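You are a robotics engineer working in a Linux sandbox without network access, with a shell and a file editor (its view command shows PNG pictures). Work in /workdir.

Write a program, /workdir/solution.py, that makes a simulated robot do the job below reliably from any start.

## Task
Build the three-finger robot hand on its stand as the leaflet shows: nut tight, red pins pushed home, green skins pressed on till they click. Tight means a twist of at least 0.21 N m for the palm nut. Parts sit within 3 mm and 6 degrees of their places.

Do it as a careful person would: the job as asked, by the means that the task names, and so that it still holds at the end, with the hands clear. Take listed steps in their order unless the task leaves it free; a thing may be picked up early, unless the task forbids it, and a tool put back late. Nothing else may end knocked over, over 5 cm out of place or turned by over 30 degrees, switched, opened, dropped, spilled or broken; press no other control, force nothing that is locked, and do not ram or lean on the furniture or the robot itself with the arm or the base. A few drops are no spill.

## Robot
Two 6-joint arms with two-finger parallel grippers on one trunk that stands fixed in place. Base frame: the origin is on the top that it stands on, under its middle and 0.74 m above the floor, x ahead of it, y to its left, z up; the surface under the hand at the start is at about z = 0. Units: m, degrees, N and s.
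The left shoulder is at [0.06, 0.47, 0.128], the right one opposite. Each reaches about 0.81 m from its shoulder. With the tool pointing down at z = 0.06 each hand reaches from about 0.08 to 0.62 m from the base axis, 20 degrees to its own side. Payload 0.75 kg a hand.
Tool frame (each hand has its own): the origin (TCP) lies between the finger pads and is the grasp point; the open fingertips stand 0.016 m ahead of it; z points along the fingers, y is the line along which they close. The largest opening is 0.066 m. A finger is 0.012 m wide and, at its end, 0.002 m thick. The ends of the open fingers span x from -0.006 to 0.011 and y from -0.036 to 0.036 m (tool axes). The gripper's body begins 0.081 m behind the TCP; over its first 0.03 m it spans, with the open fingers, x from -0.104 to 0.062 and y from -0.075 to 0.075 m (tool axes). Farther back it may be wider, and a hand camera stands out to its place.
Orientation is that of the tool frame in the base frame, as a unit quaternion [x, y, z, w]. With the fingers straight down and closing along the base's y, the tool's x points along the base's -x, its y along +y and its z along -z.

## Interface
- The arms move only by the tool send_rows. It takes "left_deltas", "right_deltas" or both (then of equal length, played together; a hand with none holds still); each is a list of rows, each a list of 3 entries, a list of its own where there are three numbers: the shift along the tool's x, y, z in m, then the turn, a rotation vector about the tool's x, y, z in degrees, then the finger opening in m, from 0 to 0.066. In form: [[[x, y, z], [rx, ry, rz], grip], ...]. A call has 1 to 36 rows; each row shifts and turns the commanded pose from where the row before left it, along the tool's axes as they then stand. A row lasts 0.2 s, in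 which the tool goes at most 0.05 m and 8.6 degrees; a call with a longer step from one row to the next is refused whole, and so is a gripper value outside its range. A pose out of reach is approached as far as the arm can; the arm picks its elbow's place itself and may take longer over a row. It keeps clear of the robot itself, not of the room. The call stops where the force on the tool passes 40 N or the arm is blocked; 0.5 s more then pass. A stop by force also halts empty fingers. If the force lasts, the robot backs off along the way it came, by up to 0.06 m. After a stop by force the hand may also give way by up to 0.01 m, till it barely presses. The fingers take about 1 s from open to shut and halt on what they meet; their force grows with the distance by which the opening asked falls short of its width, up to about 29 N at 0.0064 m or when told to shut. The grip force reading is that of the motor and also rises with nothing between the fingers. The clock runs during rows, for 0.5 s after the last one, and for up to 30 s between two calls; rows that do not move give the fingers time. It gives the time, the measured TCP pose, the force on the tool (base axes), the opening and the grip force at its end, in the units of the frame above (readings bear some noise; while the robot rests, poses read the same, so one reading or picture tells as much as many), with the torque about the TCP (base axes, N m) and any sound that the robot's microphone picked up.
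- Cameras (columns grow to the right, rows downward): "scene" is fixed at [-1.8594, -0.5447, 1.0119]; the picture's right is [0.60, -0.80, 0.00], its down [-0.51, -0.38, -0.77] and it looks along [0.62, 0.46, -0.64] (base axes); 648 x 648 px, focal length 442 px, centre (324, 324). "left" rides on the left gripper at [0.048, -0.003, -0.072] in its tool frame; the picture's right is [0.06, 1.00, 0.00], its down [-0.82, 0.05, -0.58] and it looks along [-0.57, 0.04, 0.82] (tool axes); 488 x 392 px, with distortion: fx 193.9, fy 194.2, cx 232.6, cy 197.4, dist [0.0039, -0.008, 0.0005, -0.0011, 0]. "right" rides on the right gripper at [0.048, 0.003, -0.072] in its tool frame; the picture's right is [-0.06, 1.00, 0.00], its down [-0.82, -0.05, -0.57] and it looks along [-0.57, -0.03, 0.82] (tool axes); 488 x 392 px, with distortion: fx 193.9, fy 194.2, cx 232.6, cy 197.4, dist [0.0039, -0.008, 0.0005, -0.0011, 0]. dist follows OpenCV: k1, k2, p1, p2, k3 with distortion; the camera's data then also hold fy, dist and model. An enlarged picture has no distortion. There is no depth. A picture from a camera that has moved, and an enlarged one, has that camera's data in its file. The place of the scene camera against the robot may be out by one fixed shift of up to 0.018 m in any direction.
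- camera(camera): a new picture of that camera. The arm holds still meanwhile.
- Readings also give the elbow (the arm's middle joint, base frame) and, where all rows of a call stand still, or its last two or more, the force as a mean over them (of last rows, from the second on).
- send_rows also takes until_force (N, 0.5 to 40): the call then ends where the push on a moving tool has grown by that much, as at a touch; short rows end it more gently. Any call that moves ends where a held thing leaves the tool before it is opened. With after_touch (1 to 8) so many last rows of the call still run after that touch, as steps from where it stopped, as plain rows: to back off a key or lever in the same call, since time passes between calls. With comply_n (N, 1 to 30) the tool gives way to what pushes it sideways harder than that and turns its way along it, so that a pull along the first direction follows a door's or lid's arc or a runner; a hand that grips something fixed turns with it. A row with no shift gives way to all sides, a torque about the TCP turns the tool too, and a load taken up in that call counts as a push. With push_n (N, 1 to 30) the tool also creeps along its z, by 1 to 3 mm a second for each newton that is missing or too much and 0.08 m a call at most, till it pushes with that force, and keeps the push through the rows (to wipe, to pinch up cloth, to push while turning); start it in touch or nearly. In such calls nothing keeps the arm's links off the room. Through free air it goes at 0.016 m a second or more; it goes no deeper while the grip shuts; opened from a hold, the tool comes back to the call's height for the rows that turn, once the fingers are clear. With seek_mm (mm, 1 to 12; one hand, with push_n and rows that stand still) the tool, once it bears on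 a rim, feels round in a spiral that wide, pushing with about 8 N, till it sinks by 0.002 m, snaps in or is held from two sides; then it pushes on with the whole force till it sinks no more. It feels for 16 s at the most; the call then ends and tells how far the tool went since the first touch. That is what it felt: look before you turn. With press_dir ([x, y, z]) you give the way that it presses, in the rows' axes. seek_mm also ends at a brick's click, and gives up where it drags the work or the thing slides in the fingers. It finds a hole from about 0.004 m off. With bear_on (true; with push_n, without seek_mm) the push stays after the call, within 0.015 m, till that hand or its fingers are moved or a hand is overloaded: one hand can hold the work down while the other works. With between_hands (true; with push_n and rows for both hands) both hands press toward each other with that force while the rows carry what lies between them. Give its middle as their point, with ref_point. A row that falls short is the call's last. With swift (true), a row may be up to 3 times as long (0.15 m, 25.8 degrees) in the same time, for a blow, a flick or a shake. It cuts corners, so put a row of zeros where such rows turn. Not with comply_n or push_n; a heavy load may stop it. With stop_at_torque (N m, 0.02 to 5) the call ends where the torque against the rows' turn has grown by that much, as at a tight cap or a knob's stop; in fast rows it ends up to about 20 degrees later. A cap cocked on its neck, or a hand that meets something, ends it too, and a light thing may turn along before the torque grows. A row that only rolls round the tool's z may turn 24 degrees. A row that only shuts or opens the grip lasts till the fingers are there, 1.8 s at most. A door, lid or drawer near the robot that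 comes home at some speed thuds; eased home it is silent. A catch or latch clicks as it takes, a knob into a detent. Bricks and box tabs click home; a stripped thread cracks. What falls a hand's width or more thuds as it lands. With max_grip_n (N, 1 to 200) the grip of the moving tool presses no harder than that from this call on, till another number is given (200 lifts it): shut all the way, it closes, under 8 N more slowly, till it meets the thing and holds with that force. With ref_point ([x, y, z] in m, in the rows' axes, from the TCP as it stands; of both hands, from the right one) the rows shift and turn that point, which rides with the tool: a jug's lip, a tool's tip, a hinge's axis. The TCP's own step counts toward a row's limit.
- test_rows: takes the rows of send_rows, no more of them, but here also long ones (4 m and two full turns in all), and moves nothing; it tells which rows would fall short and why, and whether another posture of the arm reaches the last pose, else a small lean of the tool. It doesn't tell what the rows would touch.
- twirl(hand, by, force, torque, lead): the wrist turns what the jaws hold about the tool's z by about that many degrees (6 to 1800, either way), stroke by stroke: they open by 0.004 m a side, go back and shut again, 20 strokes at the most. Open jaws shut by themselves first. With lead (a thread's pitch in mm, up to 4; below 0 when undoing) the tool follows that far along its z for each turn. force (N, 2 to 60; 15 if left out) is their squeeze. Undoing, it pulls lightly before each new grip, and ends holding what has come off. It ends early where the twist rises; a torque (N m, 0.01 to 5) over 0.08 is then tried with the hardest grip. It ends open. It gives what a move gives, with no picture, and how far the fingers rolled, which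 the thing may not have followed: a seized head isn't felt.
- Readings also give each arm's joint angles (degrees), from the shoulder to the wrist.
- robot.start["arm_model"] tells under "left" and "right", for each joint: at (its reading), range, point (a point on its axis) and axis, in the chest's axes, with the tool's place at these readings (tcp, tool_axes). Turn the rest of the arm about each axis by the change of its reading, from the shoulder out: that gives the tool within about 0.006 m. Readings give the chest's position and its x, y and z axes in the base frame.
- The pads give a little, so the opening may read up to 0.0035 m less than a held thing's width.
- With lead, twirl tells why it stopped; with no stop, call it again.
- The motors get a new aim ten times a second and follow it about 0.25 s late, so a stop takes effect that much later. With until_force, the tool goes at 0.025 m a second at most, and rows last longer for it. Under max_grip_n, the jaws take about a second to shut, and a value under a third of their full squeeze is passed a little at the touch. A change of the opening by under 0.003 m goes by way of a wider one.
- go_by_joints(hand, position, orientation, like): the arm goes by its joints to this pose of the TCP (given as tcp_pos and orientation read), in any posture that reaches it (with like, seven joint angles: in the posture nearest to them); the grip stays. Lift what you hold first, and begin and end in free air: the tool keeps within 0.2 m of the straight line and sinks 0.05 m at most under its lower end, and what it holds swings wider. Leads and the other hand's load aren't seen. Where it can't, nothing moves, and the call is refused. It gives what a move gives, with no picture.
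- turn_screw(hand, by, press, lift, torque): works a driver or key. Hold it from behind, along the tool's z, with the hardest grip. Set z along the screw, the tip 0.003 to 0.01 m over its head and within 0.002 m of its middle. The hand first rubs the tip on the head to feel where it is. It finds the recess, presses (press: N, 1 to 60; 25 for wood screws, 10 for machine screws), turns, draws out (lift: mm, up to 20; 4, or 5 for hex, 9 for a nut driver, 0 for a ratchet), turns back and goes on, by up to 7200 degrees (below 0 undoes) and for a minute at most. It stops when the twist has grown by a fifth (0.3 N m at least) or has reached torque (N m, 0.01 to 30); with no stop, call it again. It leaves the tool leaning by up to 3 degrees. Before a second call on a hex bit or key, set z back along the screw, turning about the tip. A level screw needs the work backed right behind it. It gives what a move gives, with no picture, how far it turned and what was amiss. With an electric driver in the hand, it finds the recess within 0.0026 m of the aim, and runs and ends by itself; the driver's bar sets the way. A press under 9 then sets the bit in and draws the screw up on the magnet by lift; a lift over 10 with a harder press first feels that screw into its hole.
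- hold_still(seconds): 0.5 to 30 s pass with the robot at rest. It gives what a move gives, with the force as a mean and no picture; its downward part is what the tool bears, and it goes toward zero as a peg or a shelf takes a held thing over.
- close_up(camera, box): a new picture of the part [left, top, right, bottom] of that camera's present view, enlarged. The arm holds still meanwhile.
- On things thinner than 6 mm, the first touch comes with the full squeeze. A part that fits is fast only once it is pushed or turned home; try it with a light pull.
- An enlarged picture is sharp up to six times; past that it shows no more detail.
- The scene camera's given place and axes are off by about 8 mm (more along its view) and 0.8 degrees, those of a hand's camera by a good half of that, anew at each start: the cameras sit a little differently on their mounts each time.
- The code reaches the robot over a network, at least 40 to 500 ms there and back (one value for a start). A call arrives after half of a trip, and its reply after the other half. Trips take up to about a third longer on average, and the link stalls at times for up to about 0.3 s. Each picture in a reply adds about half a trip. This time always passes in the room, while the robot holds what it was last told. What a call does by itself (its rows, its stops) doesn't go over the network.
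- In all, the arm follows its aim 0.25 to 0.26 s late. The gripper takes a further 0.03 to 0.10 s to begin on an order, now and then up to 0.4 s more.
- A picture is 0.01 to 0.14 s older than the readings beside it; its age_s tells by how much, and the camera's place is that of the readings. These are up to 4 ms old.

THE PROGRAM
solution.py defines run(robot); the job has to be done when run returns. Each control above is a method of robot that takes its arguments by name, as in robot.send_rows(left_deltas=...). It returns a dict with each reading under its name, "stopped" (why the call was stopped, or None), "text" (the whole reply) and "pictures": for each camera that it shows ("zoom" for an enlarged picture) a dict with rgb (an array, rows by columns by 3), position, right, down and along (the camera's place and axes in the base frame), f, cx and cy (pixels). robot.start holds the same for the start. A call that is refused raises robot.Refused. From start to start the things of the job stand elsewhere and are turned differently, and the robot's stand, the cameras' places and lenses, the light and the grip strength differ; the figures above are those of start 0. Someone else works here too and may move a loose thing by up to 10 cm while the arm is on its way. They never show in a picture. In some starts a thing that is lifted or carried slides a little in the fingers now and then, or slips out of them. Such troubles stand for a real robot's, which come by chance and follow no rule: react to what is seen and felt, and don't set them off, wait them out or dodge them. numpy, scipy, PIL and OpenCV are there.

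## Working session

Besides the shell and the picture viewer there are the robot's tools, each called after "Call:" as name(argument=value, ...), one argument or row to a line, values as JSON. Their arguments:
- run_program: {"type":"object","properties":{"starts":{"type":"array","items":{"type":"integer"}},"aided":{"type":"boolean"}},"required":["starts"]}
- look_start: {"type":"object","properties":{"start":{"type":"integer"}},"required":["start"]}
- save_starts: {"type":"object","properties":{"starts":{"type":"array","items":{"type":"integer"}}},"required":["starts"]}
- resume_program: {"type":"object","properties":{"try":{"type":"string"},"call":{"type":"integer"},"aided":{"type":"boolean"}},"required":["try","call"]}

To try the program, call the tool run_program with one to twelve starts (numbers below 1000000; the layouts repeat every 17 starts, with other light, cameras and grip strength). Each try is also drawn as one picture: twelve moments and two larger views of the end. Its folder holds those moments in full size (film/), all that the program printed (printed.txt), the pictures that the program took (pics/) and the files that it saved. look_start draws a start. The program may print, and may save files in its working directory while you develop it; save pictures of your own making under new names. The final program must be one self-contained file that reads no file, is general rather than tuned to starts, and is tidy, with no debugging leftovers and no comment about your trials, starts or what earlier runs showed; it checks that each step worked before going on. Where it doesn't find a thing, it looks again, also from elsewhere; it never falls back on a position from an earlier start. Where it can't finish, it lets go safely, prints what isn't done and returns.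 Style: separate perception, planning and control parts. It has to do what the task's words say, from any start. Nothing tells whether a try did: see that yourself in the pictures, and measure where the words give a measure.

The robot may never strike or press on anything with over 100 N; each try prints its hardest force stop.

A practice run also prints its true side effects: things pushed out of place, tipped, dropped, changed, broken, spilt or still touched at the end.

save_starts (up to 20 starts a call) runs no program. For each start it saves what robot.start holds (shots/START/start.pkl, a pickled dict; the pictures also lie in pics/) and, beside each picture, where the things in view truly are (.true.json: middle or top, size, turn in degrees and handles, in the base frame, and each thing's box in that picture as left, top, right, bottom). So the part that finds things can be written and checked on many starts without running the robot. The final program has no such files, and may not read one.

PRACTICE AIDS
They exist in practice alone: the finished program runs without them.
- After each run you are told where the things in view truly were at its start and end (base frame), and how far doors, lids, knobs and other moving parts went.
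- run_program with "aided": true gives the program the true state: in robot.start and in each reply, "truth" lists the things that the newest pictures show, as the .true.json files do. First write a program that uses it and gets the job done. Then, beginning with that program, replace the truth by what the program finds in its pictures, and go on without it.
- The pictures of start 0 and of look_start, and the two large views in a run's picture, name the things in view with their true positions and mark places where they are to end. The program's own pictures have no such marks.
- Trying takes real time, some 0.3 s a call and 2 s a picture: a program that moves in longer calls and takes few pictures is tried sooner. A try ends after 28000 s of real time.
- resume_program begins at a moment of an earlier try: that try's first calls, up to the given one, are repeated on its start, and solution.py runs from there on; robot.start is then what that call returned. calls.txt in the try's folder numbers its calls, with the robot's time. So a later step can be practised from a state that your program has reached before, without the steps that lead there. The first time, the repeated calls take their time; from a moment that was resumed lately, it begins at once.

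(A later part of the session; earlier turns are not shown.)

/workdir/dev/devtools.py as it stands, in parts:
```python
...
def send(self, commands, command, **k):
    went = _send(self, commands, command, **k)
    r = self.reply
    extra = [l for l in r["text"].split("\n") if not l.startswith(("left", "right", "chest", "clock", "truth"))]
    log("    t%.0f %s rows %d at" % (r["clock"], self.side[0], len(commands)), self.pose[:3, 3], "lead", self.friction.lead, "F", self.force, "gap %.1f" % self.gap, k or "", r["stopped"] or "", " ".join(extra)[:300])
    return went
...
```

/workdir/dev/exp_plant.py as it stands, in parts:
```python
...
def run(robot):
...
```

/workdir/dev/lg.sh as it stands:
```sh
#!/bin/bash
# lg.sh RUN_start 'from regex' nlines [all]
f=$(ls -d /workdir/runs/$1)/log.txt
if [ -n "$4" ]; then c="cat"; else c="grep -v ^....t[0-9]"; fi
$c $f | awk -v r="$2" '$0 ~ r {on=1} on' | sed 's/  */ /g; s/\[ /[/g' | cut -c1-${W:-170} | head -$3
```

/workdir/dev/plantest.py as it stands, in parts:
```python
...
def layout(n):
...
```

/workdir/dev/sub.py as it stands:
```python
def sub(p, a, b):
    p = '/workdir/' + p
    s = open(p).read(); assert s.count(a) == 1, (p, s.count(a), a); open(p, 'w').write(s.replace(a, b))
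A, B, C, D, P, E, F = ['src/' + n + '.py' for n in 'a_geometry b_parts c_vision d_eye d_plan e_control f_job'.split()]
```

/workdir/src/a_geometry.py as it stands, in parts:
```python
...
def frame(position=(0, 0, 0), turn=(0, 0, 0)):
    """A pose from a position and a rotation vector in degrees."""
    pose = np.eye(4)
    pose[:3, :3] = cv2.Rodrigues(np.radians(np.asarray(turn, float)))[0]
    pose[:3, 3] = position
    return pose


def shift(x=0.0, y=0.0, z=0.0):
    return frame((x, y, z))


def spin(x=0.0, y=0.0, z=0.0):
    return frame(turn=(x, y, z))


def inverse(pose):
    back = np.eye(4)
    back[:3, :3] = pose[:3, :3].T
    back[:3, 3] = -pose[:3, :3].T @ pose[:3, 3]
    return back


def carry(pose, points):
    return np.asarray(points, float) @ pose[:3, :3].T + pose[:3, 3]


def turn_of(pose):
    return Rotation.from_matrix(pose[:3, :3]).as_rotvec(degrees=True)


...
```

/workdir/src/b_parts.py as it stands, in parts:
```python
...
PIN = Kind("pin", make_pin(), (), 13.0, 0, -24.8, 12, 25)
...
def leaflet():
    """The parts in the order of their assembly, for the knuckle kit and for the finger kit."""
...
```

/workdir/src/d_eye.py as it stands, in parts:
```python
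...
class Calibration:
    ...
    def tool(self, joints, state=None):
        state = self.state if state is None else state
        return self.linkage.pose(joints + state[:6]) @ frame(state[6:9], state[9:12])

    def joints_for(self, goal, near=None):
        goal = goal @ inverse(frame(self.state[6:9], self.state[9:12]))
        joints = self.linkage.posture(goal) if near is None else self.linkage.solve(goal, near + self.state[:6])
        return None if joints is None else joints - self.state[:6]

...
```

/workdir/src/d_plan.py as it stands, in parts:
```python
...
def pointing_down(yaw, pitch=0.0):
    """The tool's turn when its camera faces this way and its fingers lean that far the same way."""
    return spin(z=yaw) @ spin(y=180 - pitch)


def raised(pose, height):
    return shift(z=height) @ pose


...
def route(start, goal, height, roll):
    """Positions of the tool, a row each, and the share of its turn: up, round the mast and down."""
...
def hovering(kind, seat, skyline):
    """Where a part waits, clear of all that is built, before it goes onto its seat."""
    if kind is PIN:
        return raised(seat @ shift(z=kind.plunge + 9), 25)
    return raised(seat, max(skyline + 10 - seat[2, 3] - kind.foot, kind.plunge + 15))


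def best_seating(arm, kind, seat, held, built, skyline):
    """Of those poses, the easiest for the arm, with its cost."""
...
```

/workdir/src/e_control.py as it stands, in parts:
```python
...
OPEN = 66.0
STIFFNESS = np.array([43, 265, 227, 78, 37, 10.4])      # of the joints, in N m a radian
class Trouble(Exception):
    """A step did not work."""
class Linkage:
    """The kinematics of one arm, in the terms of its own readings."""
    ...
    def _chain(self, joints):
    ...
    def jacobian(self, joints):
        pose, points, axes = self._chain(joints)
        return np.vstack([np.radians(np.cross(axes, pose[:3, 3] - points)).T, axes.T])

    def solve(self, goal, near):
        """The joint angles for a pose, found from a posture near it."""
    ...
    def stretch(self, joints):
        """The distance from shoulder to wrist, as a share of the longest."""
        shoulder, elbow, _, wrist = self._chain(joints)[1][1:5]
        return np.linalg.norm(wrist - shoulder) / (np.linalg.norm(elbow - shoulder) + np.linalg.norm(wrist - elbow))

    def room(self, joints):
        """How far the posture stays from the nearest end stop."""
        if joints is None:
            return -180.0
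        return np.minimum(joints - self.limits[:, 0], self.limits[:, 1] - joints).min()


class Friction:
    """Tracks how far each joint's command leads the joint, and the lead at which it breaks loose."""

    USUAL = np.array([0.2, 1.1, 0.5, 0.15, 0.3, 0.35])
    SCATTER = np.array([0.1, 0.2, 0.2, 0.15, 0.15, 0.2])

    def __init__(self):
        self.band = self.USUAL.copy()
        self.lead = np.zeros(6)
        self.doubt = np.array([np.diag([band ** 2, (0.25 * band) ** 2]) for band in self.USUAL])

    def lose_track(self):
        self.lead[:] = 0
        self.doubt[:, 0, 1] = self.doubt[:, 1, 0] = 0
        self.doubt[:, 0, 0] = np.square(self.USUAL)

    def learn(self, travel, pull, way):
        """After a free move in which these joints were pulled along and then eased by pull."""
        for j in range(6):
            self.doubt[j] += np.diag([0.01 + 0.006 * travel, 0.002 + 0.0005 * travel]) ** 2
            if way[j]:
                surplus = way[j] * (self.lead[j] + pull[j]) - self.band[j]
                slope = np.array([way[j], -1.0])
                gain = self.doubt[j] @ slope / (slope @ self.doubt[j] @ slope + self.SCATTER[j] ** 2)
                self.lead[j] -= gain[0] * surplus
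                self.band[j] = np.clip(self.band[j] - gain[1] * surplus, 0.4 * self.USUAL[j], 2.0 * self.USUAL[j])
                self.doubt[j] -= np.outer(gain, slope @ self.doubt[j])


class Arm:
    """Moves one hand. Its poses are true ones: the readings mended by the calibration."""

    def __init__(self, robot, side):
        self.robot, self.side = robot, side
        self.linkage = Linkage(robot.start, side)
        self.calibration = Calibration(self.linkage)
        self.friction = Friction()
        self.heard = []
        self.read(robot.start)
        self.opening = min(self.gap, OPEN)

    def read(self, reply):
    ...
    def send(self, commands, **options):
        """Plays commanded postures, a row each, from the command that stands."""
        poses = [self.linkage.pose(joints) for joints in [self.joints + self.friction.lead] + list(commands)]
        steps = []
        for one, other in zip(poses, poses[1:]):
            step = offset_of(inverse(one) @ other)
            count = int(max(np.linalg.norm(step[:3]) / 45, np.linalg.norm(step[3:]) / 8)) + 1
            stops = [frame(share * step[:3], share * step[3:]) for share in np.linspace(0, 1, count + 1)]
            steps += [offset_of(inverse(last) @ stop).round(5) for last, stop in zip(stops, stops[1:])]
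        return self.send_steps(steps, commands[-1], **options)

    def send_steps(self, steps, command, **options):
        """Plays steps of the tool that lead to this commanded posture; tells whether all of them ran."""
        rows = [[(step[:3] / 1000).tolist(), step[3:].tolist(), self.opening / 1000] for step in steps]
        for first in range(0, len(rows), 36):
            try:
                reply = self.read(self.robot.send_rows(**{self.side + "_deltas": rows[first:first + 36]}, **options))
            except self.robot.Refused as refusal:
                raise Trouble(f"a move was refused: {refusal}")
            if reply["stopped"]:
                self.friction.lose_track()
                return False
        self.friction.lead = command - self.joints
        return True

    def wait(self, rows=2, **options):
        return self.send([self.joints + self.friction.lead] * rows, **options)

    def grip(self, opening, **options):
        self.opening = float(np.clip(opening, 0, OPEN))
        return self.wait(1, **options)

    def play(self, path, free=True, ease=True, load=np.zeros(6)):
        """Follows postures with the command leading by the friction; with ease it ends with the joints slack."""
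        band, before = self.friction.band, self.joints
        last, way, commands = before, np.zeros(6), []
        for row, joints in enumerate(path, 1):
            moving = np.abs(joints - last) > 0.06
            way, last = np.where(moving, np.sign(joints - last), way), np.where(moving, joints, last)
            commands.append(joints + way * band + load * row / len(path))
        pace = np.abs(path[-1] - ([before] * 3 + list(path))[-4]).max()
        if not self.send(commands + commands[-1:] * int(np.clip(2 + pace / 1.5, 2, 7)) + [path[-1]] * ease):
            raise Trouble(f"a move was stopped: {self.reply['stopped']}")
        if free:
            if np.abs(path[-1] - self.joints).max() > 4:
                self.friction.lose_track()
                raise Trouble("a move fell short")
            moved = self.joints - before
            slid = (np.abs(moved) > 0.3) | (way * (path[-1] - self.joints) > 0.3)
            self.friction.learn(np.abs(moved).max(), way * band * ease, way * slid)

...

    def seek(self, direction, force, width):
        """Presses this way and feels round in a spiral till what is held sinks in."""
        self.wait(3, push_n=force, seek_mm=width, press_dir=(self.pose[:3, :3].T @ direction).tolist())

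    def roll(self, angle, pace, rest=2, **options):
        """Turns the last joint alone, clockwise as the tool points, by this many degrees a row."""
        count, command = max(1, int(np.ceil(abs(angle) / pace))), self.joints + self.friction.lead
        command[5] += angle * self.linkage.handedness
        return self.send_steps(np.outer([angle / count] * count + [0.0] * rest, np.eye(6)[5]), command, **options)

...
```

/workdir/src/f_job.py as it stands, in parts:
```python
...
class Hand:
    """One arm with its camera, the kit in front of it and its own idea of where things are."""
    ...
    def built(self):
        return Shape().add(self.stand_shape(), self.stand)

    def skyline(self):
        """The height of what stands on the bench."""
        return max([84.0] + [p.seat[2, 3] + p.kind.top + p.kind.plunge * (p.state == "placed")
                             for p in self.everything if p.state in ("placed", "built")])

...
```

```bash
cd /workdir && cat > /tmp/a.py <<'E'
import sys,re; sys.path.insert(0,'/workdir/dev')
from lib import *
R={k:[] for k in range(4)}
for s in (1,2,3,10):
  out=pickle.load(open('runs/024_start%d/plant.pkl'%s,'rb'))
  st=pickle.load(open('/workdir/shots/%d/start.pkl'%s,'rb'))
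  for side,rec in out.items():
    L=Linkage(st,side)
    for k in range(4):
        rows=[(b[2]-b[3],b[3]-a[3],b[2]-a[2],int(b[0][-1]),b[3]) for a,b in zip(rec,rec[1:]) if b[0].startswith('step%d'%k)]
        lead,mv,dc=[np.array([r[i] for r in rows]) for i in range(3)]; hold=np.array([r[3] for r in rows])
        res=np.full(lead.shape,np.nan)
        for j in range(6):
            th=(0.2,0.4,0.3,0.1,0.2,0.2)[j]; m=np.abs(mv[:,j])>th
            if m.sum()<6: continue
            X=np.c_[np.ones(m.sum()),np.sign(mv[m,j])]
            res[m,j]=lead[m,j]-X@np.linalg.lstsq(X,lead[m,j],rcond=None)[0]
        J=L.jacobian(rows[0][4])
        R[k].append((res,dc,mv,hold,J))
for k in range(4):
    res,dc,mv,hold=[np.concatenate([e[i] for e in R[k]]) for i in range(4)]
    print('posture',k,'sd',np.nanstd(res,0))
    def c(a,b):
        m=np.isfinite(a)&np.isfinite(b); return np.corrcoef(a[m],b[m])[0,1]
    for j in range(6):
        m=np.isfinite(res[:,j]); X=np.c_[dc[m],np.sign(mv[m,j]),np.sign(mv[m,j])/hold[m]]
        co=np.linalg.lstsq(X,res[m,j],rcond=None)[0]
        print('  j%d'%(j+1),np.array([c(res[:,j],res[:,i]) for i in range(6)]),'on step',co,'left %.2f'%np.std(res[m,j]-X@co))
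E
python3 /tmp/a.py | sed 's/  */ /g'
```

```text
posture 0 sd [0.15 0.13 0.12 0.13 0.14 0.2 ]
 j1 [ 1. 0.08 -0.12 -0.57 0.11 0.66] on step [ 0.12 0.02 0.01 -0.04 0.01 -0.02 -0.15 0.09] left 0.12
 j2 [ 0.08 1. -0.59 0.1 0.55 0.13] on step [-0.01 0.06 0.01 0.01 -0.02 -0. -0.17 0.02] left 0.12
 j3 [-0.12 -0.59 1. 0.04 -0.46 -0.19] on step [-0.01 -0.02 0.08 0.02 0. -0. -0.18 0.13] left 0.11
 j4 [-0.57 0.1 0.04 1. 0.05 -0.52] on step [-0.01 -0.01 -0. 0.17 0. -0. -0.08 -0.03] left 0.11
 j5 [ 0.11 0.55 -0.46 0.05 1. 0.11] on step [-0.01 0.01 0.03 -0.01 0.11 0.02 -0.11 0.02] left 0.13
 j6 [ 0.66 0.13 -0.19 -0.52 0.11 1. ] on step [-0.02 0.02 -0. -0.06 0.03 0.1 -0.14 0.04] left 0.18
posture 1 sd [0.08 0.17 0.35 0.12 0.25 0.14]
 j1 [ 1. 0.16 -0.01 -0.51 0.16 0.34] on step [ 0.04 0.01 0.01 -0.01 -0. 0. -0.03 -0.03] left 0.07
 j2 [ 0.16 1. -0.81 -0.25 0.63 -0.17] on step [-0.02 0.05 -0.01 0. -0.03 0.01 -0.21 0.16] left 0.16
 j3 [-0.01 -0.81 1. 0.1 -0.74 -0.04] on step [-0.01 0.01 0.19 0.03 0.03 0.02 -0.35 0.18] left 0.31
 j4 [-0.51 -0.25 0.1 1. 0.14 -0.22] on step [-0. 0. -0. 0.18 0. -0. -0.12 0.05] left 0.10
 j5 [ 0.16 0.63 -0.74 0.14 1. -0.09] on step [-0.03 0.02 0.01 -0.03 0.22 -0.03 -0.16 -0.01] left 0.22
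 j6 [ 0.34 -0.17 -0.04 -0.22 -0.09 1. ] on step [ 0. 0.01 -0.02 0.03 -0.02 0.07 -0.09 0.05] left 0.13
posture 2 sd [0.08 0.09 0.19 0.15 0.2 0.19]
 j1 [ 1. -0.18 0.05 -0.51 -0.01 0.48] on step [ 0.06 0.01 -0.01 -0.01 0.01 -0. -0.05 0.02] left 0.07
 j2 [-0.18 1. -0.46 0.19 0.4 -0.18] on step [-0.06 -0. 0.04 0.02 0.02 -0.02 0.01 -0.02] left 0.08
 j3 [ 0.05 -0.46 1. 0.08 -0.72 -0.1 ] on step [ 0. -0.02 0.09 -0.03 -0.04 -0.01 -0.13 0. ] left 0.17
 j4 [-0.51 0.19 0.08 1. -0. -0.53] on step [ 0. -0.01 0.01 0.18 -0.01 0.02 -0.11 0.03] left 0.13
 j5 [-0.01 0.4 -0.72 -0. 1. 0.15] on step [-0.05 0.01 0.02 0.06 0.2 0.01 -0.14 -0.05] left 0.17
 j6 [ 0.48 -0.18 -0.1 -0.53 0.15 1. ] on step [ 0.01 -0.01 -0.05 0.03 -0.03 0.11 -0.11 -0.01] left 0.17
posture 3 sd [0.16 0.13 0.11 0.13 0.12 0.22]
 j1 [ 1. 0.12 -0.05 -0.53 0.15 0.68] on step [ 0.16 -0. -0.01 -0. -0.01 -0.02 -0.05 -0.12] left 0.15
 j2 [ 0.12 1. -0.45 0.08 0.14 -0.12] on step [ 0. 0. 0.01 -0.03 -0.02 -0.01 -0.04 0.06] left 0.12
 j3 [-0.05 -0.45 1. 0.07 -0.43 0.03] on step [ 0.03 -0.02 0.04 -0. -0.02 -0.02 -0.1 0.08] left 0.10
 j4 [-0.53 0.08 0.07 1. -0.04 -0.49] on step [-0.03 0. 0.01 0.15 -0.03 0. -0.09 -0.01] left 0.11
 j5 [ 0.15 0.14 -0.43 -0.04 1. 0.04] on step [-0.01 0.01 0.03 -0.02 0.03 0. -0.06 0.04] left 0.11
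 j6 [ 0.68 -0.12 0.03 -0.49 0.04 1. ] on step [-0.02 -0.01 -0.03 -0.05 0.01 0.12 -0.06 -0.12] left 0.19
```

```bash
cd /workdir && cat > /tmp/a.py <<'E'
import sys,re; sys.path.insert(0,'/workdir/dev')
from lib import *
def levers(L,q):
    pose,pts,ax=L._chain(q)
    lev=lambda j,p: np.cross(ax[j],p-pts[j])[2]/1000
    el,wr,tcp=pts[2],pts[4],pose[:3,3]; g=(wr+tcp)/2
    G2=0.8*lev(1,(pts[1]+el)/2)+0.75*lev(1,(el+wr)/2)+0.9*lev(1,g)
    G3=0.75*lev(2,(el+wr)/2)+0.9*lev(2,g); G5=0.9*lev(4,g)
    return np.array([0,G2,G3,0,G5,0])*9.8, lev(1,wr)
for s in (1,2,3,10):
  out=pickle.load(open('runs/024_start%d/plant.pkl'%s,'rb'))
  st=pickle.load(open('/workdir/shots/%d/start.pkl'%s,'rb'))
  for side,rec in out.items():
    L=Linkage(st,side); X=[];Y=[];W=[];Js=[]
    for a,b in zip(rec[1:],rec[2:]):
        if not b[0].startswith(('step','travel')): continue
        q=b[3]; J=L.jacobian(q); p=L.pose(q)[:3,3]-L.pose(rec[0][3])[:3,3]
        M=np.eye(6); M[:3,3:]=-np.radians(np.array([[0,-p[2],p[1]],[p[2],0,-p[0]],[-p[1],p[0],0]]))
        Ji=np.linalg.solve(J,M); G,_=levers(L,q); mv=q-a[3]
        sd=np.sqrt(np.square(np.linalg.inv(J))@np.square([.55]*3+[.1]*3))
        for j in range(6):
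            if abs(mv[j])>(0.2,0.4,0.3,0.15,0.2,0.2)[j] and (b[0][0]=='s' or j<3):
                x=np.zeros(16); x[:6]=-Ji[j]; x[6+j]=np.sign(mv[j])
                if j==1: x[12]=np.sign(mv[j])*abs(G[1]); x[13]=np.degrees(G[1]/STIFFNESS[1])
                if j==2: x[14]=np.degrees(G[2]/STIFFNESS[2])
                if j==4: x[15]=np.degrees(G[4]/STIFFNESS[4])
                X.append(x);Y.append(b[2][j]-q[j]);W.append(1/sd[j]);Js.append(j)
    X,Y,W,Js=map(np.array,(X,Y,W,Js))
    c=np.linalg.lstsq(X*W[:,None],Y*W,rcond=None)[0]; r=Y-X@c
    print(s,side,'E',c[:6],'band',c[6:12],'b1,a2,a3,a5',c[12:],'res',np.array([r[Js==j].std() for j in range(6)]),'start',turn_of(pointing_down(0)@inverse(L.pose(rec[0][3]))))
print([(levers(L,b[3])[0][[1,2,4]],round(levers(L,b[3])[1],2)) for b in rec if b[0].startswith('travel')])
E
python3 /tmp/a.py | sed 's/  */ /g'
```

```text
1 left E [-0.11 -0.85 5.07 -0.04 -0.84 -0.1 ] band [0.14 0.39 0.39 0.07 0.21 0.13] b1,a2,a3,a5 [ 0.11 0.79 0.49 -0.12] res [0.15 0.2 0.34 0.15 0.22 0.21] start [-0.23 -0.57 0.11]
1 right E [-0.32 0.19 2.98 0.4 -0.89 0.01] band [0.1 0.58 0.4 0.1 0.15 0.13] b1,a2,a3,a5 [0.08 0.89 0.42 0.17] res [0.15 0.11 0.17 0.13 0.19 0.21] start [ 0.23 -0.46 -0.11]
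2 left E [ 0.12 -0.43 3.77 0.26 -0.89 -0.05] band [0.12 0.52 0.35 0.1 0.12 0.14] b1,a2,a3,a5 [0.09 0.75 0.34 0.41] res [0.12 0.17 0.27 0.12 0.21 0.18] start [-0.11 -0.46 -0.11]
2 right E [-0.74 0.39 3.36 0.46 -0.92 0.08] band [0.15 0.3 0.39 0.11 0.17 0.16] b1,a2,a3,a5 [0.11 0.87 0.42 0.38] res [0.12 0.13 0.19 0.13 0.21 0.2 ] start [ 0.34 -0.57 -0. ]
3 left E [ 0.13 -0.21 6.23 0.14 -0.83 -0.02] band [0.13 0.53 0.34 0.06 0.11 0.14] b1,a2,a3,a5 [0.08 0.79 0.35 0.48] res [0.16 0.17 0.33 0.14 0.24 0.22] start [-0.11 -0.46 0.11]
3 right E [ 0.94 0.99 4.26 0.46 -0.86 0.01] band [0.11 0.5 0.36 0.1 0.2 0.16] b1,a2,a3,a5 [0.08 0.85 0.42 0.41] res [0.12 0.12 0.21 0.15 0.18 0.24] start [ 0.46 -0.46 -0.23]
10 left E [ 0.61 0.05 5.38 0.2 -1.09 -0.06] band [0.17 0.53 0.33 0.06 0.19 0.12] b1,a2,a3,a5 [0.1 0.78 0.34 0.43] res [0.14 0.14 0.26 0.14 0.23 0.18] start [ 0.11 -0.34 0. ]
10 right E [-0.66 0.82 4.58 -0.29 -0.97 0.09] band [0.13 0.38 0.41 0.07 0.16 0.09] b1,a2,a3,a5 [0.09 0.82 0.44 0.23] res [0.09 0.13 0.17 0.14 0.17 0.19] start [-0.11 -0.57 0.11]
[(array([-3.08, -3.64, 0.01]), np.float64(-0.26)), (array([-7.39, -3.73, 0.02]), np.float64(-0.48)), (array([-5.62, -3.84, -0.19]), np.float64(-0.38)), (array([-2.29, -3.63, 0.01]), np.float64(-0.22)), (array([-2.59, -3.73, -0. ]), np.float64(-0.24))]
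```

```bash
cd /workdir && for d in runs/023_start*; do echo "== $d"; awk '/^PART/{p=$2; st=$4; n=0} /sight/{ if(st=="held"){n++; if(n==1||n==3){ s=$0; sub(/.*off/,"",s); gsub(/[\[\]]/,"",s); split(s,a," "); m=0; for(i=1;i<=3;i++){v=a[i]<0?-a[i]:a[i]; if(v>m)m=v}; r=0; for(i=4;i<=6;i++){v=a[i]<0?-a[i]:a[i]; if(v>r)r=v}; if((n==3&&(m>0.9||r>1.5))||(n==1&&(m>2||r>3))) printf "%s#%d %s %s %.1fmm %.1fdeg; ", p,n,$2,$5,m,r } } }' $d/log.txt | cut -c1-600; echo; done
```

```text
== runs/023_start10
cover#3 v032 0.72 3.7mm 4.6deg; 

== runs/023_start11
knuckle#3 v008 0.94 1.7mm 0.3deg; cover#1 v034 0.26 2.4mm 2.3deg; cover#1 v040 0.83 1.0mm 4.3deg; cover#1 v062 0.34 3.1mm 4.0deg; cover#3 v064 0.79 2.9mm 0.5deg; 

== runs/023_start13
cover#1 v041 0.40 4.0mm 5.6deg; cover#3 v051 0.71 2.9mm 0.4deg; cover#3 v060 0.80 5.2mm 0.3deg; 

== runs/023_start14
skin#3 v136 0.88 1.7mm 0.9deg; 

== runs/023_start16
knuckle#3 v016 0.87 1.0mm 0.3deg; 

== runs/023_start7
cover#1 v035 0.42 3.3mm 2.2deg; cover#3 v037 0.59 7.5mm 1.8deg; cover#1 v055 0.88 2.0mm 4.8deg; 

== runs/023_start8
cover#3 v033 0.93 0.9mm 0.6deg; 

== runs/023_start9
cover#1 v050 0.76 3.4mm 2.4deg; cover#1 v071 0.66 2.9mm 3.0deg; 
```

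```bash
cd /workdir && W=200 dev/lg.sh 023_start8 'PART pin' 22 all; W=200 dev/lg.sh 023_start14 'PART core' 60 | grep -vE "sight|EXTRA" | head -40
```

```text
PART pin 8 kit t657 call 323
 t678 r rows 22 at [119.07 -208.77 73.16] lead [-0.11 0.38 -0.23 0.38 0.1 -0.17] F [0.4 0.6 -2.3] gap 24.4 
 sight v077 x5.8 score 0.84 n 113 off [5.07 0.46 -2.05 0.27 -1.41 0.01]
 t682 r rows 12 at [121.45 -212.16 27.67] lead [0.23 -0.09 0.12 -0.01 0.16 0.12] F [0.3 1.5 -0.7] gap 24.4 
 t683 r rows 4 at [120.85 -212.95 27.77] lead [0.1 -0.07 0.12 -0.04 -0.11 0.03] F [1.7 1.4 -0.1] gap 24.4 
 t684 r rows 1 at [120.95 -212.66 27.97] lead [0.04 -0.02 0.1 0.12 -0.04 -0.14] F [0.8 -2.8 0.5] gap 11.6 
HOLD True [-3.97 0. 14.32 -76.62 76.62 -64.4 ] gap 11.6 29.0 lean 10 base 105 [84.36 -2.57 136.15 -14.95 47.25 92.18]
 t687 r rows 11 at [121.54 -211.97 58.84] lead [0.06 0.13 0.05 0.11 0.07 0.04] F [-0.5 -0.1 -1.3] gap 11.6 
 t689 r rows 8 at [121.63 -210.62 85.48] lead [-0.06 0.14 0.21 0.08 -0.02 -0.26] F [0.4 3.7 0.9] gap 11.6 
PART pin 8 held t689 call 330
 sight v078 x5.4 score 0.96 n 73 off [0.11 -0.3 0.07 -0.28 -0.93 0. ]
TROUBLE in aim the way is out of the arm's reach
TROUBLE in fit the way is out of the arm's reach
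PART pin 8 held t689 call 331
 sight v079 x5.5 score 0.93 n 73 off [-0.03 0.03 0.01 0.03 0.04 -0. ]
TROUBLE in aim the way is out of the arm's reach
TROUBLE in fit the way is out of the arm's reach
PART pin 8 held t689 call 332
 sight v080 x5.5 score 0.95 n 73 off [-0. 0.02 0.02 -0. 0.02 0. ]
TROUBLE in aim the way is out of the arm's reach
TROUBLE in fit the way is out of the arm's reach
PART pin 8 held t689 call 333
PART core 11 kit t928 call 403
HOLD True [3.63 -0. 20.31 -127.04 127.43 0.39] gap 17.4 32.9 lean 0 base 97 [83.09 -6.5 136.58 1.55 48.88 85.84]
PART core 11 held t954 call 411
AIMED [-0.2 0.04 10.76 -0.02 -0.09 -0.05] lean 0 room 17.6 strain 0.0 stand [144.47 -38.96] -1.7
ENTER [-0.55 0.46 1.37 -0.03 -0.09 0. ]
PRESS [0.05 0.41 0.35 0.09 0.25 0.02] []
PART core 11 placed t980 call 426
INSPECT [0.36 -0.08 0.43 0.02 0.42 -0. ]
CHECKPOINT 11 428
PART core 12 kit t980 call 428
HOLD True [4.19 -0. 20.16 -127.01 127.51 0.35] gap 17.4 33.0 lean 0 base 35 [79.92 -17.92 147.84 1.47 49.09 82.84]
PART core 12 held t1003 call 436
AIMED [0.04 0.36 12.91 0.05 0.07 -0.11] lean 0 room 17.6 strain 0.0 stand [143.83 -39.02] -1.4
ENTER [1.06 -0.35 2.62 -0.07 0.07 -0.05]
PRESS [0.73 0.03 -0.19 0.16 0.18 -0.03] []
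PART core 12 placed t1032 call 451
INSPECT [-0.45 0.12 0.18 0.11 0.33 -0. ]
CHECKPOINT 12 453
PART core 13 kit t1032 call 453
HOLD True [2.11 -0. 19.97 -166.48 44.68 -29.12] gap 17.4 32.8 lean 20 base 15 [70.55 -12.6 146.61 4.76 64.61 11.37]
PART core 13 held t1057 call 461
AIMED [0.57 0.42 12.96 -0. -0.09 0.09] lean 20 room 13.4 strain 0.0 stand [144.77 -39.35] -0.9
ENTER [0.01 -0.73 4.48 -0.07 -0.19 0.13]
PRESS [0.05 -0.94 0.77 -0.35 -0.03 -0.01] []
PART core 13 placed t1094 call 481
INSPECT [0.26 -0.41 4.43 0.26 0.16 0. ]
HOLD False gap 29.4 0.1 lean 0 base 246 [80.36 8.77 84.58 1.52 85.92 85.85]
TROUBLE in finish it was not home
PART core 13 placed t1103 call 486
INSPECT [0.59 -0.56 0.08 -0. -0.07 0. ]
CHECKPOINT 13 488
PART skin 14 kit t1103 call 488
HOLD True [3.62 -0. 23.42 127.41 -127.05 -0.23] gap 17.9 32.5 lean 0 base 98 [93.11 -5.8 137.37 1.35 47.55 95.96]
PART skin 14 held t1124 call 496
```

```bash
cd /workdir && cat > /tmp/a.py <<'E'
import sys; sys.path.insert(0,'/workdir/dev')
from lib import *
import plantest
r,st,A,Bk=plantest.layout(8)
st=shift(156,-12)@spin(z=6)
palm,digits=leaflet(); parts=palm+digits
for p in parts[:8]: p.state='built'
h=Hand.__new__(Hand); h.arm=arm=Arm(r,'right'); h.everything=parts; h.stand=st
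print(arm.linkage.limits.T, arm.linkage.points)
arm.joints=np.array([84.36,-2.57,136.15,-14.95,47.25,92.18]); arm.joints=arm.calibration.joints_for(raised(arm.pose,58),arm.joints)
held=frame((-3.97,0,14.32),(-76.62,76.62,-64.4))
c,seat=best_seating(arm,PIN,st@parts[8].seat,held,h.built(),h.skyline())
goal=hovering(PIN,seat,h.skyline())@inverse(held); end=arm.calibration.joints_for(goal); print(c,goal[:3,3],end,arm.linkage.stretch(end),h.skyline())
for position, share in route(arm.pose, goal, h.skyline()+40, np.abs(end - arm.joints)[3:].max()):
    joints = arm.joints + share * (end - arm.joints)
    pose = arm.calibration.tool(joints); pose[:3, 3] = position
    q=arm.calibration.joints_for(pose, joints); print(np.array(position),round(share,2),q,None if q is None else round(arm.linkage.stretch(q),3))
E
python3 /tmp/a.py | sed 's/  */ /g' | awk 'NR<12 || NR%3==0'
```

```text
[[-175. -104. 2. -175. -105. -175.]
 [ 175. 70. 178. 175. 126. 175.]] [[ 60.19 -469.98 80. ]
 [ 60.19 -469.98 128. ]
 [ 42.59 -469.18 433.4 ]
 [ 241.59 -477.9 450.5 ]
 [ 341.19 -482.36 459.1 ]
 [ 340.19 -482.56 354.3 ]]
9.935438396369413 [188.28 44.48 108.31] [ 77.21 48.25 37.57 -3.28 103.59 160.79] 0.9737071821769485 126.7
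[ 123.72 -210.92 101.66] 0.0 [ 84.36 -11.98 128.94 -12.23 63.41 87.45] 0.517
[ 123.72 -210.92 126.05] 0.0 [ 84.36 -14.08 125.85 -11.75 68.49 86.27] 0.54
[ 123.72 -210.92 150.44] 0.0 [ 84.36 -15.72 122.44 -11.4 73.44 85.2 ] 0.565
[ 123.72 -210.92 166.7 ] 0.0 [ 84.36 -16.56 119.99 -11.23 76.66 84.53] 0.582
[ 156.89 -177.29 166.7 ] 0.15 [ 78.4 -8.2 111.74 -10.63 77.21 92.29] 0.639
[ 190.08 -121.51 166.7 ] 0.37 [ 74.51 4.81 96.39 -9.39 81.37 107.1 ] 0.736
[206.32 -50.39 166.7 ] 0.63 [ 74.07 20.95 73.43 -7.32 90.99 127.69] 0.856
[201.1 7.65 166.7 ] 0.85 [ 75.58 36.48 47.76 -5.2 103.55 146.38] 0.95
[188.28 44.48 166.7 ] 1.0 None None
[188.28 44.48 108.31] 1.0 [ 77.21 48.25 37.57 -3.28 103.59 160.79] 0.974
```

```bash
cd /workdir && cp -r src src_023
python3 - <<'E'
import sys; sys.path.insert(0,'/workdir/dev')
from sub import *
s=open(E).read()
a=s.index('class Friction:'); b=s.index('class Arm:')
s=s[:a]+'''class Friction:
    """How far each joint's command has to lead it before it breaks loose; learnt from where moves end."""

    def __init__(self, linkage):
        self.linkage = linkage
        self.scale = np.ones(6)
        self.doubt = np.tile(np.diag([0.2 ** 2, 0.2 ** 2]), (6, 1, 1))      # of each joint's command and scale

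    def sag(self, joints):
        """The lead that makes up for the arm's weight."""
        return np.array([0, (105 - self.linkage.reach(joints)) / 290, -0.37, 0, 0, 0])

    def band(self, joints):
        return self.scale * (0.15, 0.3 + self.linkage.reach(joints) / 555, 0.42, 0.1, 0.2, 0.18)

    def lose_track(self):
        self.doubt[:, 0, 1] = self.doubt[:, 1, 0] = 0
        self.doubt[:, 0, 0] = 0.3 ** 2

    def learn(self, joints, travel, way, lead):
        """After a free move that pulled joints this way with this lead: how far the command is out."""
        usual, error = self.band(joints) / self.scale, np.zeros(6)
        scatter = np.square(np.linalg.pinv(self.linkage.jacobian(joints))) @ np.square([0.55] * 3 + [0.1] * 3)
        self.doubt += np.diag([0.02 + 0.002 * travel, 0.005 + 0.0003 * travel]) ** 2
        for j in np.flatnonzero(way):
            slope = np.array([1.0, way[j] * usual[j]])
            gain = self.doubt[j] @ slope / (slope @ self.doubt[j] @ slope + scatter[j] + 0.06 ** 2)
            error[j], growth = gain * (lead[j] - way[j] * usual[j] * self.scale[j])
            self.scale[j] = np.clip(self.scale[j] + growth, 0.5, 2.0)
            self.doubt[j] -= np.outer(gain, slope @ self.doubt[j])
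        return error


'''+s[b:]
open(E,'w').write(s)
sub(E,'''        self.friction = Friction()
        self.heard = []
        self.read(robot.start)
''','''        self.friction = Friction(self.linkage)
        self.heard = []
        self.read(robot.start)
        self.command = self.joints + 0.75 * self.friction.sag(self.joints)
''')
sub(E,'[self.joints + self.friction.lead] + list(commands)','[self.command] + list(commands)')
sub(E,'''            if reply["stopped"]:
                self.friction.lose_track()
                return False
        self.friction.lead = command - self.joints
        return True

    def wait(self, rows=2, **options):
        return self.send([self.joints + self.friction.lead] * rows, **options)

    def grip(self, opening, **options):
        self.opening = float(np.clip(opening, 0, OPEN))
        return self.wait(1, **options)
''','''            if reply["stopped"]:
                self.start_afresh()
                return False
        self.command = command
        return True

    def start_afresh(self):
        """After a stop the robot takes the pose that it has as its command."""
        self.command = self.joints.copy()
        self.friction.lose_track()

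    def grip(self, opening):
        self.opening = float(np.clip(opening, 0, OPEN))
        self.send([self.command])
''')
a='''        band, before = self.friction.band, self.joints
        last, way, commands = before, np.zeros(6), []'''
sub(E,a,'''        friction, before = self.friction, self.joints
        last, way, commands = before, np.zeros(6), []''')
sub(E,'''            commands.append(joints + way * band + load * row / len(path))''','''            commands.append(joints + friction.sag(joints) + way * friction.band(joints) + load * row / len(path))''')
sub(E,'''        if not self.send(commands + commands[-1:] * int(np.clip(2 + pace / 1.5, 2, 7)) + [path[-1]] * ease):''','''        slack = [path[-1] + friction.sag(path[-1])] * ease
        if not self.send(commands + commands[-1:] * int(np.clip(2 + pace / 1.5, 2, 7)) + slack):''')
sub(E,'''                self.friction.lose_track()
                raise Trouble("a move fell short")''','''                self.start_afresh()
                raise Trouble("a move fell short")''')
sub(E,'''            self.friction.learn(np.abs(moved).max(), way * band * ease, way * slid)''','''            lead = commands[-1] - self.joints - friction.sag(self.joints)
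            self.command = self.command - friction.learn(self.joints, np.abs(moved).max(), way * slid, lead)''')
sub(E,'''    def seek(self, direction, force, width):
        """Presses this way and feels round in a spiral till what is held sinks in."""
        self.wait(3, push_n=force, seek_mm=width, press_dir=(self.pose[:3, :3].T @ direction).tolist())

''','')
sub(E,'''count, command = max(1, int(np.ceil(abs(angle) / pace))), self.joints + self.friction.lead''','''count, command = max(1, int(np.ceil(abs(angle) / pace))), self.command.copy()''')
sub(E,'''    def room(self, joints):''','''    def reach(self, joints):
        """How far out from the shoulder the wrist is."""
        points = self._chain(joints)[1]
        return np.linalg.norm((points[4] - points[1])[:2])

    def room(self, joints):''')
E
grep -n "wait(\|friction\." src/*.py dev/devtools.py; python3 - <<'E'
import sys; sys.path.insert(0,'/workdir/dev')
from lib import *
st=pickle.load(open('/workdir/shots/1/start.pkl','rb')); L=Linkage(st,'left')
p,pts,ax=L._chain(np.array([10,5,100,20,80,30.])); print(pts,ax,p[:3,3], carry(inverse(p),pts))
E
```

```text
src/e_control.py:131:        self.command = self.joints + 0.75 * self.friction.sag(self.joints)
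src/e_control.py:180:        self.friction.lose_track()
src/e_control.py:193:            commands.append(joints + friction.sag(joints) + way * friction.band(joints) + load * row / len(path))
src/e_control.py:195:        slack = [path[-1] + friction.sag(path[-1])] * ease
src/e_control.py:204:            lead = commands[-1] - self.joints - friction.sag(self.joints)
src/e_control.py:205:            self.command = self.command - friction.learn(self.joints, np.abs(moved).max(), way * slid, lead)
dev/devtools.py:46:    log("    t%.0f %s rows %d at" % (r["clock"], self.side[0], len(commands)), self.pose[:3, 3], "lead", self.friction.lead, "F", self.force, "gap %.1f" % self.gap, k or "", r["stopped"] or "", " ".join(extra)[:300])
[[ 59.81 470.12  80.  ]
 [ 59.81 470.12 128.  ]
 [143.99 455.31 421.68]
 [334.26 421.91 369.93]
 [429.46 405.16 344.08]
 [415.92 371.68 245.7 ]] [[ 0.    0.   -1.  ]
 [ 0.17  0.98  0.  ]
 [ 0.17  0.98 -0.  ]
 [-0.95  0.17  0.26]
 [ 0.08  0.94 -0.33]
 [ 0.13  0.32  0.94]] [403.74 341.36 156.49] [[ 240.36  278.11   74.84]
 [ 252.3   266.72   29.77]
 [ 255.63  147.95 -252.08]
 [  85.15   49.38 -217.22]
 [  -0.13    0.02 -199.81]
 [  -0.01    0.02  -95.  ]]
```

```bash
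cd /workdir && W=110 dev/lg.sh 023_start14 'PART link' 900 all | awk '/^PART/{p=$2} /^AIMED/{on=(p=="pin"||p=="skin")} /^PART .* placed/{on=0} on||/^(ENTER|PRESS)/' | grep -v EXTRA | cut -c1-120 | head -75; dev/lg.sh 023_start16 'PART nut' 20 | grep -E "SEEK|ENTER|AIMED"
```

```text
ENTER [0.26 0.15 14.52 -0.07 -0.1 0.06]
PRESS [-0.12 0.38 -0.68 0.05 -0.09 -0.09] []
ENTER [0.54 1.8 -1.09 0.86 0.61 0.02]
PRESS [0.33 1.52 -0.86 0.38 0.15 0. ] []
ENTER [-0.05 0.05 15.01 -0.14 0.07 -0.17]
PRESS [-0.49 0.05 0.52 -0.1 0.32 -0.2 ] []
AIMED [0.45 -0.52 26.63 0.35 0.06 0.13] lean 15 room 8.3 strain 6.7 stand [142.95 -38.32] -0.7
 t769 r rows 9 at [182.35 0.61 81.96] lead [-0.12 -1.13 0.84 -0.11 -0.44 -0.11] F [4.8 18.7 0.7] gap 11.5 
ENTER [0.17 -0.12 18.44 0.11 0.06 0.04]
 t772 r rows 8 at [182.44 -9.54 82.22] lead [-0.1 -1.1 0.81 -0.1 -0.46 -0.03] F [4.5 18.5 0.9] gap 11.5 
 t774 r rows 6 at [183.62 -13.07 83.03] lead [0.12 -0.57 0.11 -0.18 0.06 0.07] F [3.1 8.5 -1.7] gap 11.5 
PRESS [-1.08 1. 4.77 0.09 -0.37 0.16] []
 t775 r rows 4 at [183.72 -12.78 83.21] lead [0.05 0.11 -0.13 -0.12 0.23 0.07] F [0.4 4.4 -1.7] gap 11.5 
 t776 r rows 1 at [184.02 -12.77 83.32] lead [0.05 0.05 -0. -0.03 0.11 0.05] F [0.2 0.5 -2.5] gap 20.5 
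 t779 r rows 9 at [183.45 1.84 88.81] lead [0.12 0.72 0.23 -0.01 -0.37 0.1 ] F [-2. -5.7 -1.4] gap 20.5 
 t780 r rows 1 at [183.35 3.13 88.48] lead [0.06 0.32 0.36 -0.16 -0.12 -0.08] F [1.9 7.9 2.1] gap 0.0 
 t782 r rows 4 at [182.85 1.41 85.01] lead [0.03 0.49 -0.08 -0.01 0.17 0.21] F [0.6 4.2 1.6] gap 0.0 
 t784 r rows 4 at [183.14 2.1 82.71] lead [0.1 -0.1 0.47 -0.13 -0.14 -0.14] F [-0.7 -4.1 -0.1] gap 0.0 
 t785 r rows 4 at [183.35 2.1 81.82] lead [0.03 -0.02 0.2 0.09 0.19 -0.03] F [2.8 10.2 1.5] gap 0.0 
 t788 r rows 8 at [182.93 -8.08 80.86] lead [-0.25 -1.24 0.84 -0.37 0.72 0.01] F [6.3 28.3 0.4] gap 0.0 
 t790 r rows 6 at [182.93 -8.98 81.17] lead [-0.3 -1.04 0.68 -0.47 1.46 0.13] F [6. 27.7 -2. ] gap 0.0 
 t792 r rows 8 at [183.74 0.61 84.44] lead [0.13 0.24 0.18 0.09 -0.31 0.04] F [-4. -13.8 -4. ] gap 0.0 
 t795 r rows 12 at [186.94 7.82 129.99] lead [0.1 0.03 0.25 -0.1 -0.22 0.04] F [1. 1.7 -0.2] gap 30.1 
AIMED [0.21 0.16 27.31 0.05 0.1 -0.18] lean 15 room 8.2 strain 0.3 stand [144.21 -39.38] -1.3
 t840 r rows 8 at [91.48 -24.24 84.49] lead [-0.17 1.27 -0.84 0.1 0.49 -0.25] F [0. -12.1 -0.5] gap 11.5 
ENTER [0.45 0.33 18.78 0.14 0.08 -0.13]
 t842 r rows 6 at [99.04 -20.24 83.96] lead [-0.37 1.36 -1.12 0.32 0.6 -0.54] F [0.2 -10.3 -0.6] gap 11.5 
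 t844 r rows 6 at [103.93 -17.32 84.51] lead [-0.2 0.94 -0.32 -0.25 0.19 0.39] F [-0.6 -10.3 -0.7] gap 11.5 
PRESS [0.36 0.33 4.59 -0.12 0.08 -0.16] []
 t845 r rows 4 at [104.22 -16.62 84.6 ] lead [0.01 0.04 -0.06 0.09 0.27 0.06] F [-0.3 4.6 1.9] gap 11.5 
 t846 r rows 1 at [104.23 -17.73 84.71] lead [0.04 0.09 -0.11 -0.01 0.03 0.15] F [0.4 -3.3 -1.6] gap 20.5 
 t849 r rows 7 at [91.76 -25.08 80.18] lead [0.14 -0.1 -0.23 0.08 0.26 -0.16] F [-0.4 4.1 -1. ] gap 20.5 
 t850 r rows 1 at [91.66 -25.18 80.28] lead [0.08 -0.04 -0.19 0.08 0.19 -0.14] F [0.3 3.3 0. ] gap 0.0 
 t852 r rows 4 at [91.77 -24.97 81.79] lead [-0.02 0.09 -0.21 0.18 0.04 -0.2 ] F [0.4 0.2 -0.3] gap 0.0 
 t854 r rows 6 at [98.94 -20.22 81.48] lead [-1.08 1.18 -0.82 -0.78 0.14 -0.14] F [-6.3 -18.1 -0.2] gap 0.0 
 t856 r rows 6 at [98.94 -20.03 81.57] lead [-1.69 1.13 -0.78 -1.29 -0.14 0. ] F [-9.7 -15.2 0.1] gap 0.0 
 t858 r rows 5 at [90.08 -22.64 80.1 ] lead [-0.24 -0.54 0.42 0.32 -0.11 -0.46] F [0.1 2.2 -1.7] gap 0.0 
 t861 r rows 11 at [81.62 -23.54 123.53] lead [-0.15 -0.2 0.18 0.08 -0.13 -0.13] F [-0.3 1.4 -1.2] gap 30.1 
AIMED [0.08 -0.22 29.1 -0.1 -0.12 0.11] lean 14 room 6.4 strain 0.0 stand [144.37 -39.5 ] -0.7
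 t908 r rows 9 at [156.72 -92.85 86.76] lead [-0.05 0.99 -0.54 0.51 -0.13 -0.05] F [-2.5 -8.4 -0.3] gap 11.5 
ENTER [-0.27 -0.96 18.72 -0.47 0.03 0.01]
 t910 r rows 6 at [148.4 -87.56 86.92] lead [0.08 1.03 -0.59 0.31 -0.03 0.13] F [-2.8 -10. -0.4] gap 11.5 
 t912 r rows 6 at [144.65 -85.83 87.21] lead [0.15 0.94 -0.45 0.4 0.27 -0.3 ] F [-1.3 -7.8 -0.6] gap 11.5 
PRESS [-0.53 -0.5 4.67 -0.15 0.04 -0.02] []
 t914 r rows 4 at [144.66 -85.11 87.22] lead [-0.1 -0.04 0.07 0.13 0.13 -0.15] F [1. 3. 1.3] gap 11.5 
 t915 r rows 1 at [145.37 -86.11 87.04] lead [-0.06 0.01 -0.01 0.4 0.04 -0.15] F [-0.6 -3.2 -1.5] gap 20.5 
 t918 r rows 7 at [159.01 -92.79 81.08] lead [-0.06 -0.03 -0.12 0.14 0.32 0.2 ] F [-1.3 -2.2 -2.2] gap 20.5 
 t919 r rows 1 at [159.1 -92.7 81.27] lead [0.03 -0.03 -0.06 -0.06 0.21 0.03] F [-1.1 -2.5 -2.8] gap 0.0 
 t921 r rows 6 at [150.7 -86.84 82.91] lead [1.04 1.09 -0.32 0.99 0.04 -0.33] F [4.9 -12.4 6.3] gap 0.0 
 t923 r rows 6 at [150.59 -86.84 82.8 ] lead [1.57 1.13 0.41 1.29 0.13 -0.35] F [9.8 -2.1 10.8] gap 0.0 
 t925 r rows 6 at [157.46 -93.98 81.12] lead [-0.2 0.12 -0.27 0.39 0.08 -0.47] F [-1.2 -1.3 -1.7] gap 0.0 
 t928 r rows 11 at [162.31 -99.67 123.84] lead [-0.01 -0.18 -0.03 0.29 0.02 -0.28] F [1.2 2.7 -0.2] gap 30.1 
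ENTER [-0.55 0.46 1.37 -0.03 -0.09 0. ]
PRESS [0.05 0.41 0.35 0.09 0.25 0.02] []
ENTER [1.06 -0.35 2.62 -0.07 0.07 -0.05]
PRESS [0.73 0.03 -0.19 0.16 0.18 -0.03] []
ENTER [0.01 -0.73 4.48 -0.07 -0.19 0.13]
PRESS [0.05 -0.94 0.77 -0.35 -0.03 -0.01] []
AIMED [0.14 0.09 19.25 -0.05 -0.1 -0.12] lean 1 room 7.4 strain 0.0 stand [144.57 -39.18] -1.4
 t1142 r rows 8 at [186.72 -38.72 171.24] lead [0.04 0.89 0.88 0.03 -0.37 -0.18] F [0.6 0.8 4.6] gap 17.8 
ENTER [-1.19 0.75 11.03 0.06 0.13 -0.08]
 t1144 r rows 7 at [186.28 -38.4 162.63] lead [0.01 0.09 0.79 -0.06 -0.18 -0.01] F [1.6 5.6 4.1] gap 17.8 
 t1146 r rows 6 at [186.07 -38.92 160.34] lead [-0.02 1.62 0.91 -0.07 -0.03 -0.02] F [0. -0.7 11.7] gap 17.8 h
PRESS [-1.08 0.08 0.13 0.06 0.36 -0.01] ['snap']
 t1148 r rows 4 at [186.17 -38.82 160.73] lead [0.02 0.06 -0.02 -0.03 0.07 0.02] F [-2.2 -6.7 -4.7] gap 17.8 
 t1149 r rows 1 at [186.28 -38.21 161.04] lead [-0.05 -0.11 0.31 0.11 -0.17 -0.07] F [-1. -3.5 -3.3] gap 26.9 
 t1152 r rows 11 at [186.53 -38.12 205.33] lead [0.05 -0.11 0.03 -0.08 -0.06 0.03] F [-1.7 -6.2 -4. ] gap 26.9
AIMED [0.22 -0.65 20.88 -0.1 -0.16 0.11] lean 1 room 7.3 strain 0.0 stand [144.2 -38.4] -1.2
 t1197 r rows 9 at [130.03 -6.46 172.69] lead [-0.15 0.14 0.75 -0.05 -0.52 0. ] F [1. 8.7 3.9] gap 17.8 
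ENTER [0.07 -1.2 12.87 0.02 0.07 0.16]
 t1200 r rows 7 at [130.4 -6.36 162.2 ] lead [-0.23 1.24 0.54 0.11 -0.25 0.06] F [0.1 2.3 4.4] gap 17.8 
 t1202 r rows 6 at [130.59 -6.38 160.29] lead [-0.15 1.64 0.91 0.02 -0.22 0.07] F [-0.2 1. 12.8] gap 17.8 hear
PRESS [0.04 -0.6 0.48 0.02 0.07 -0. ] ['snap']
 t1203 r rows 4 at [130.59 -6.87 160.81] lead [-0.04 0.04 0.04 0.13 -0.18 -0.06] F [-0.8 -6.2 -4.5] gap 17.8 
 t1205 r rows 1 at [130.39 -6.68 160.98] lead [0.03 0.07 0.02 -0.12 -0.11 0.04] F [-1.2 -2.2 -2.6] gap 26.9 
AIMED [0.29 -0.7 12.15 0.01 0.03 0.06] lean 1 room 11.2 strain 0.5 stand [191.05 -23.66] 21.3
SEEK stopped in row 3 (left hand): it sank and bears again, or is held from two sides; the commanded pose is now the measured one
ENTER [4.03 0.26 4.4 0.29 -0.91 0.14]
```

```bash
cd /workdir && python3 - <<'E'
import cv2,numpy as np
ims=[cv2.imread('runs/023_start14/v%03d.jpg'%n) for n in (1,4)]
import glob,re
log=open('runs/023_start14/log.txt').read()
ns=[int(x) for x in re.findall(r'search v(\d+)',log)]; print(ns)
import pickle
out=[]
for n in ns[:4]:
    rgb=pickle.load(open('runs/023_start14/s%03d.pkl'%n,'rb'))[0]
    out.append(cv2.resize(rgb[::-1,::-1,::-1],None,fx=1.3,fy=1.3))
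cv2.imwrite('/tmp/m.png',np.vstack([np.hstack(out[:2]),np.hstack(out[2:4])]))
E
```

```text
[1, 4, 48, 51]
```

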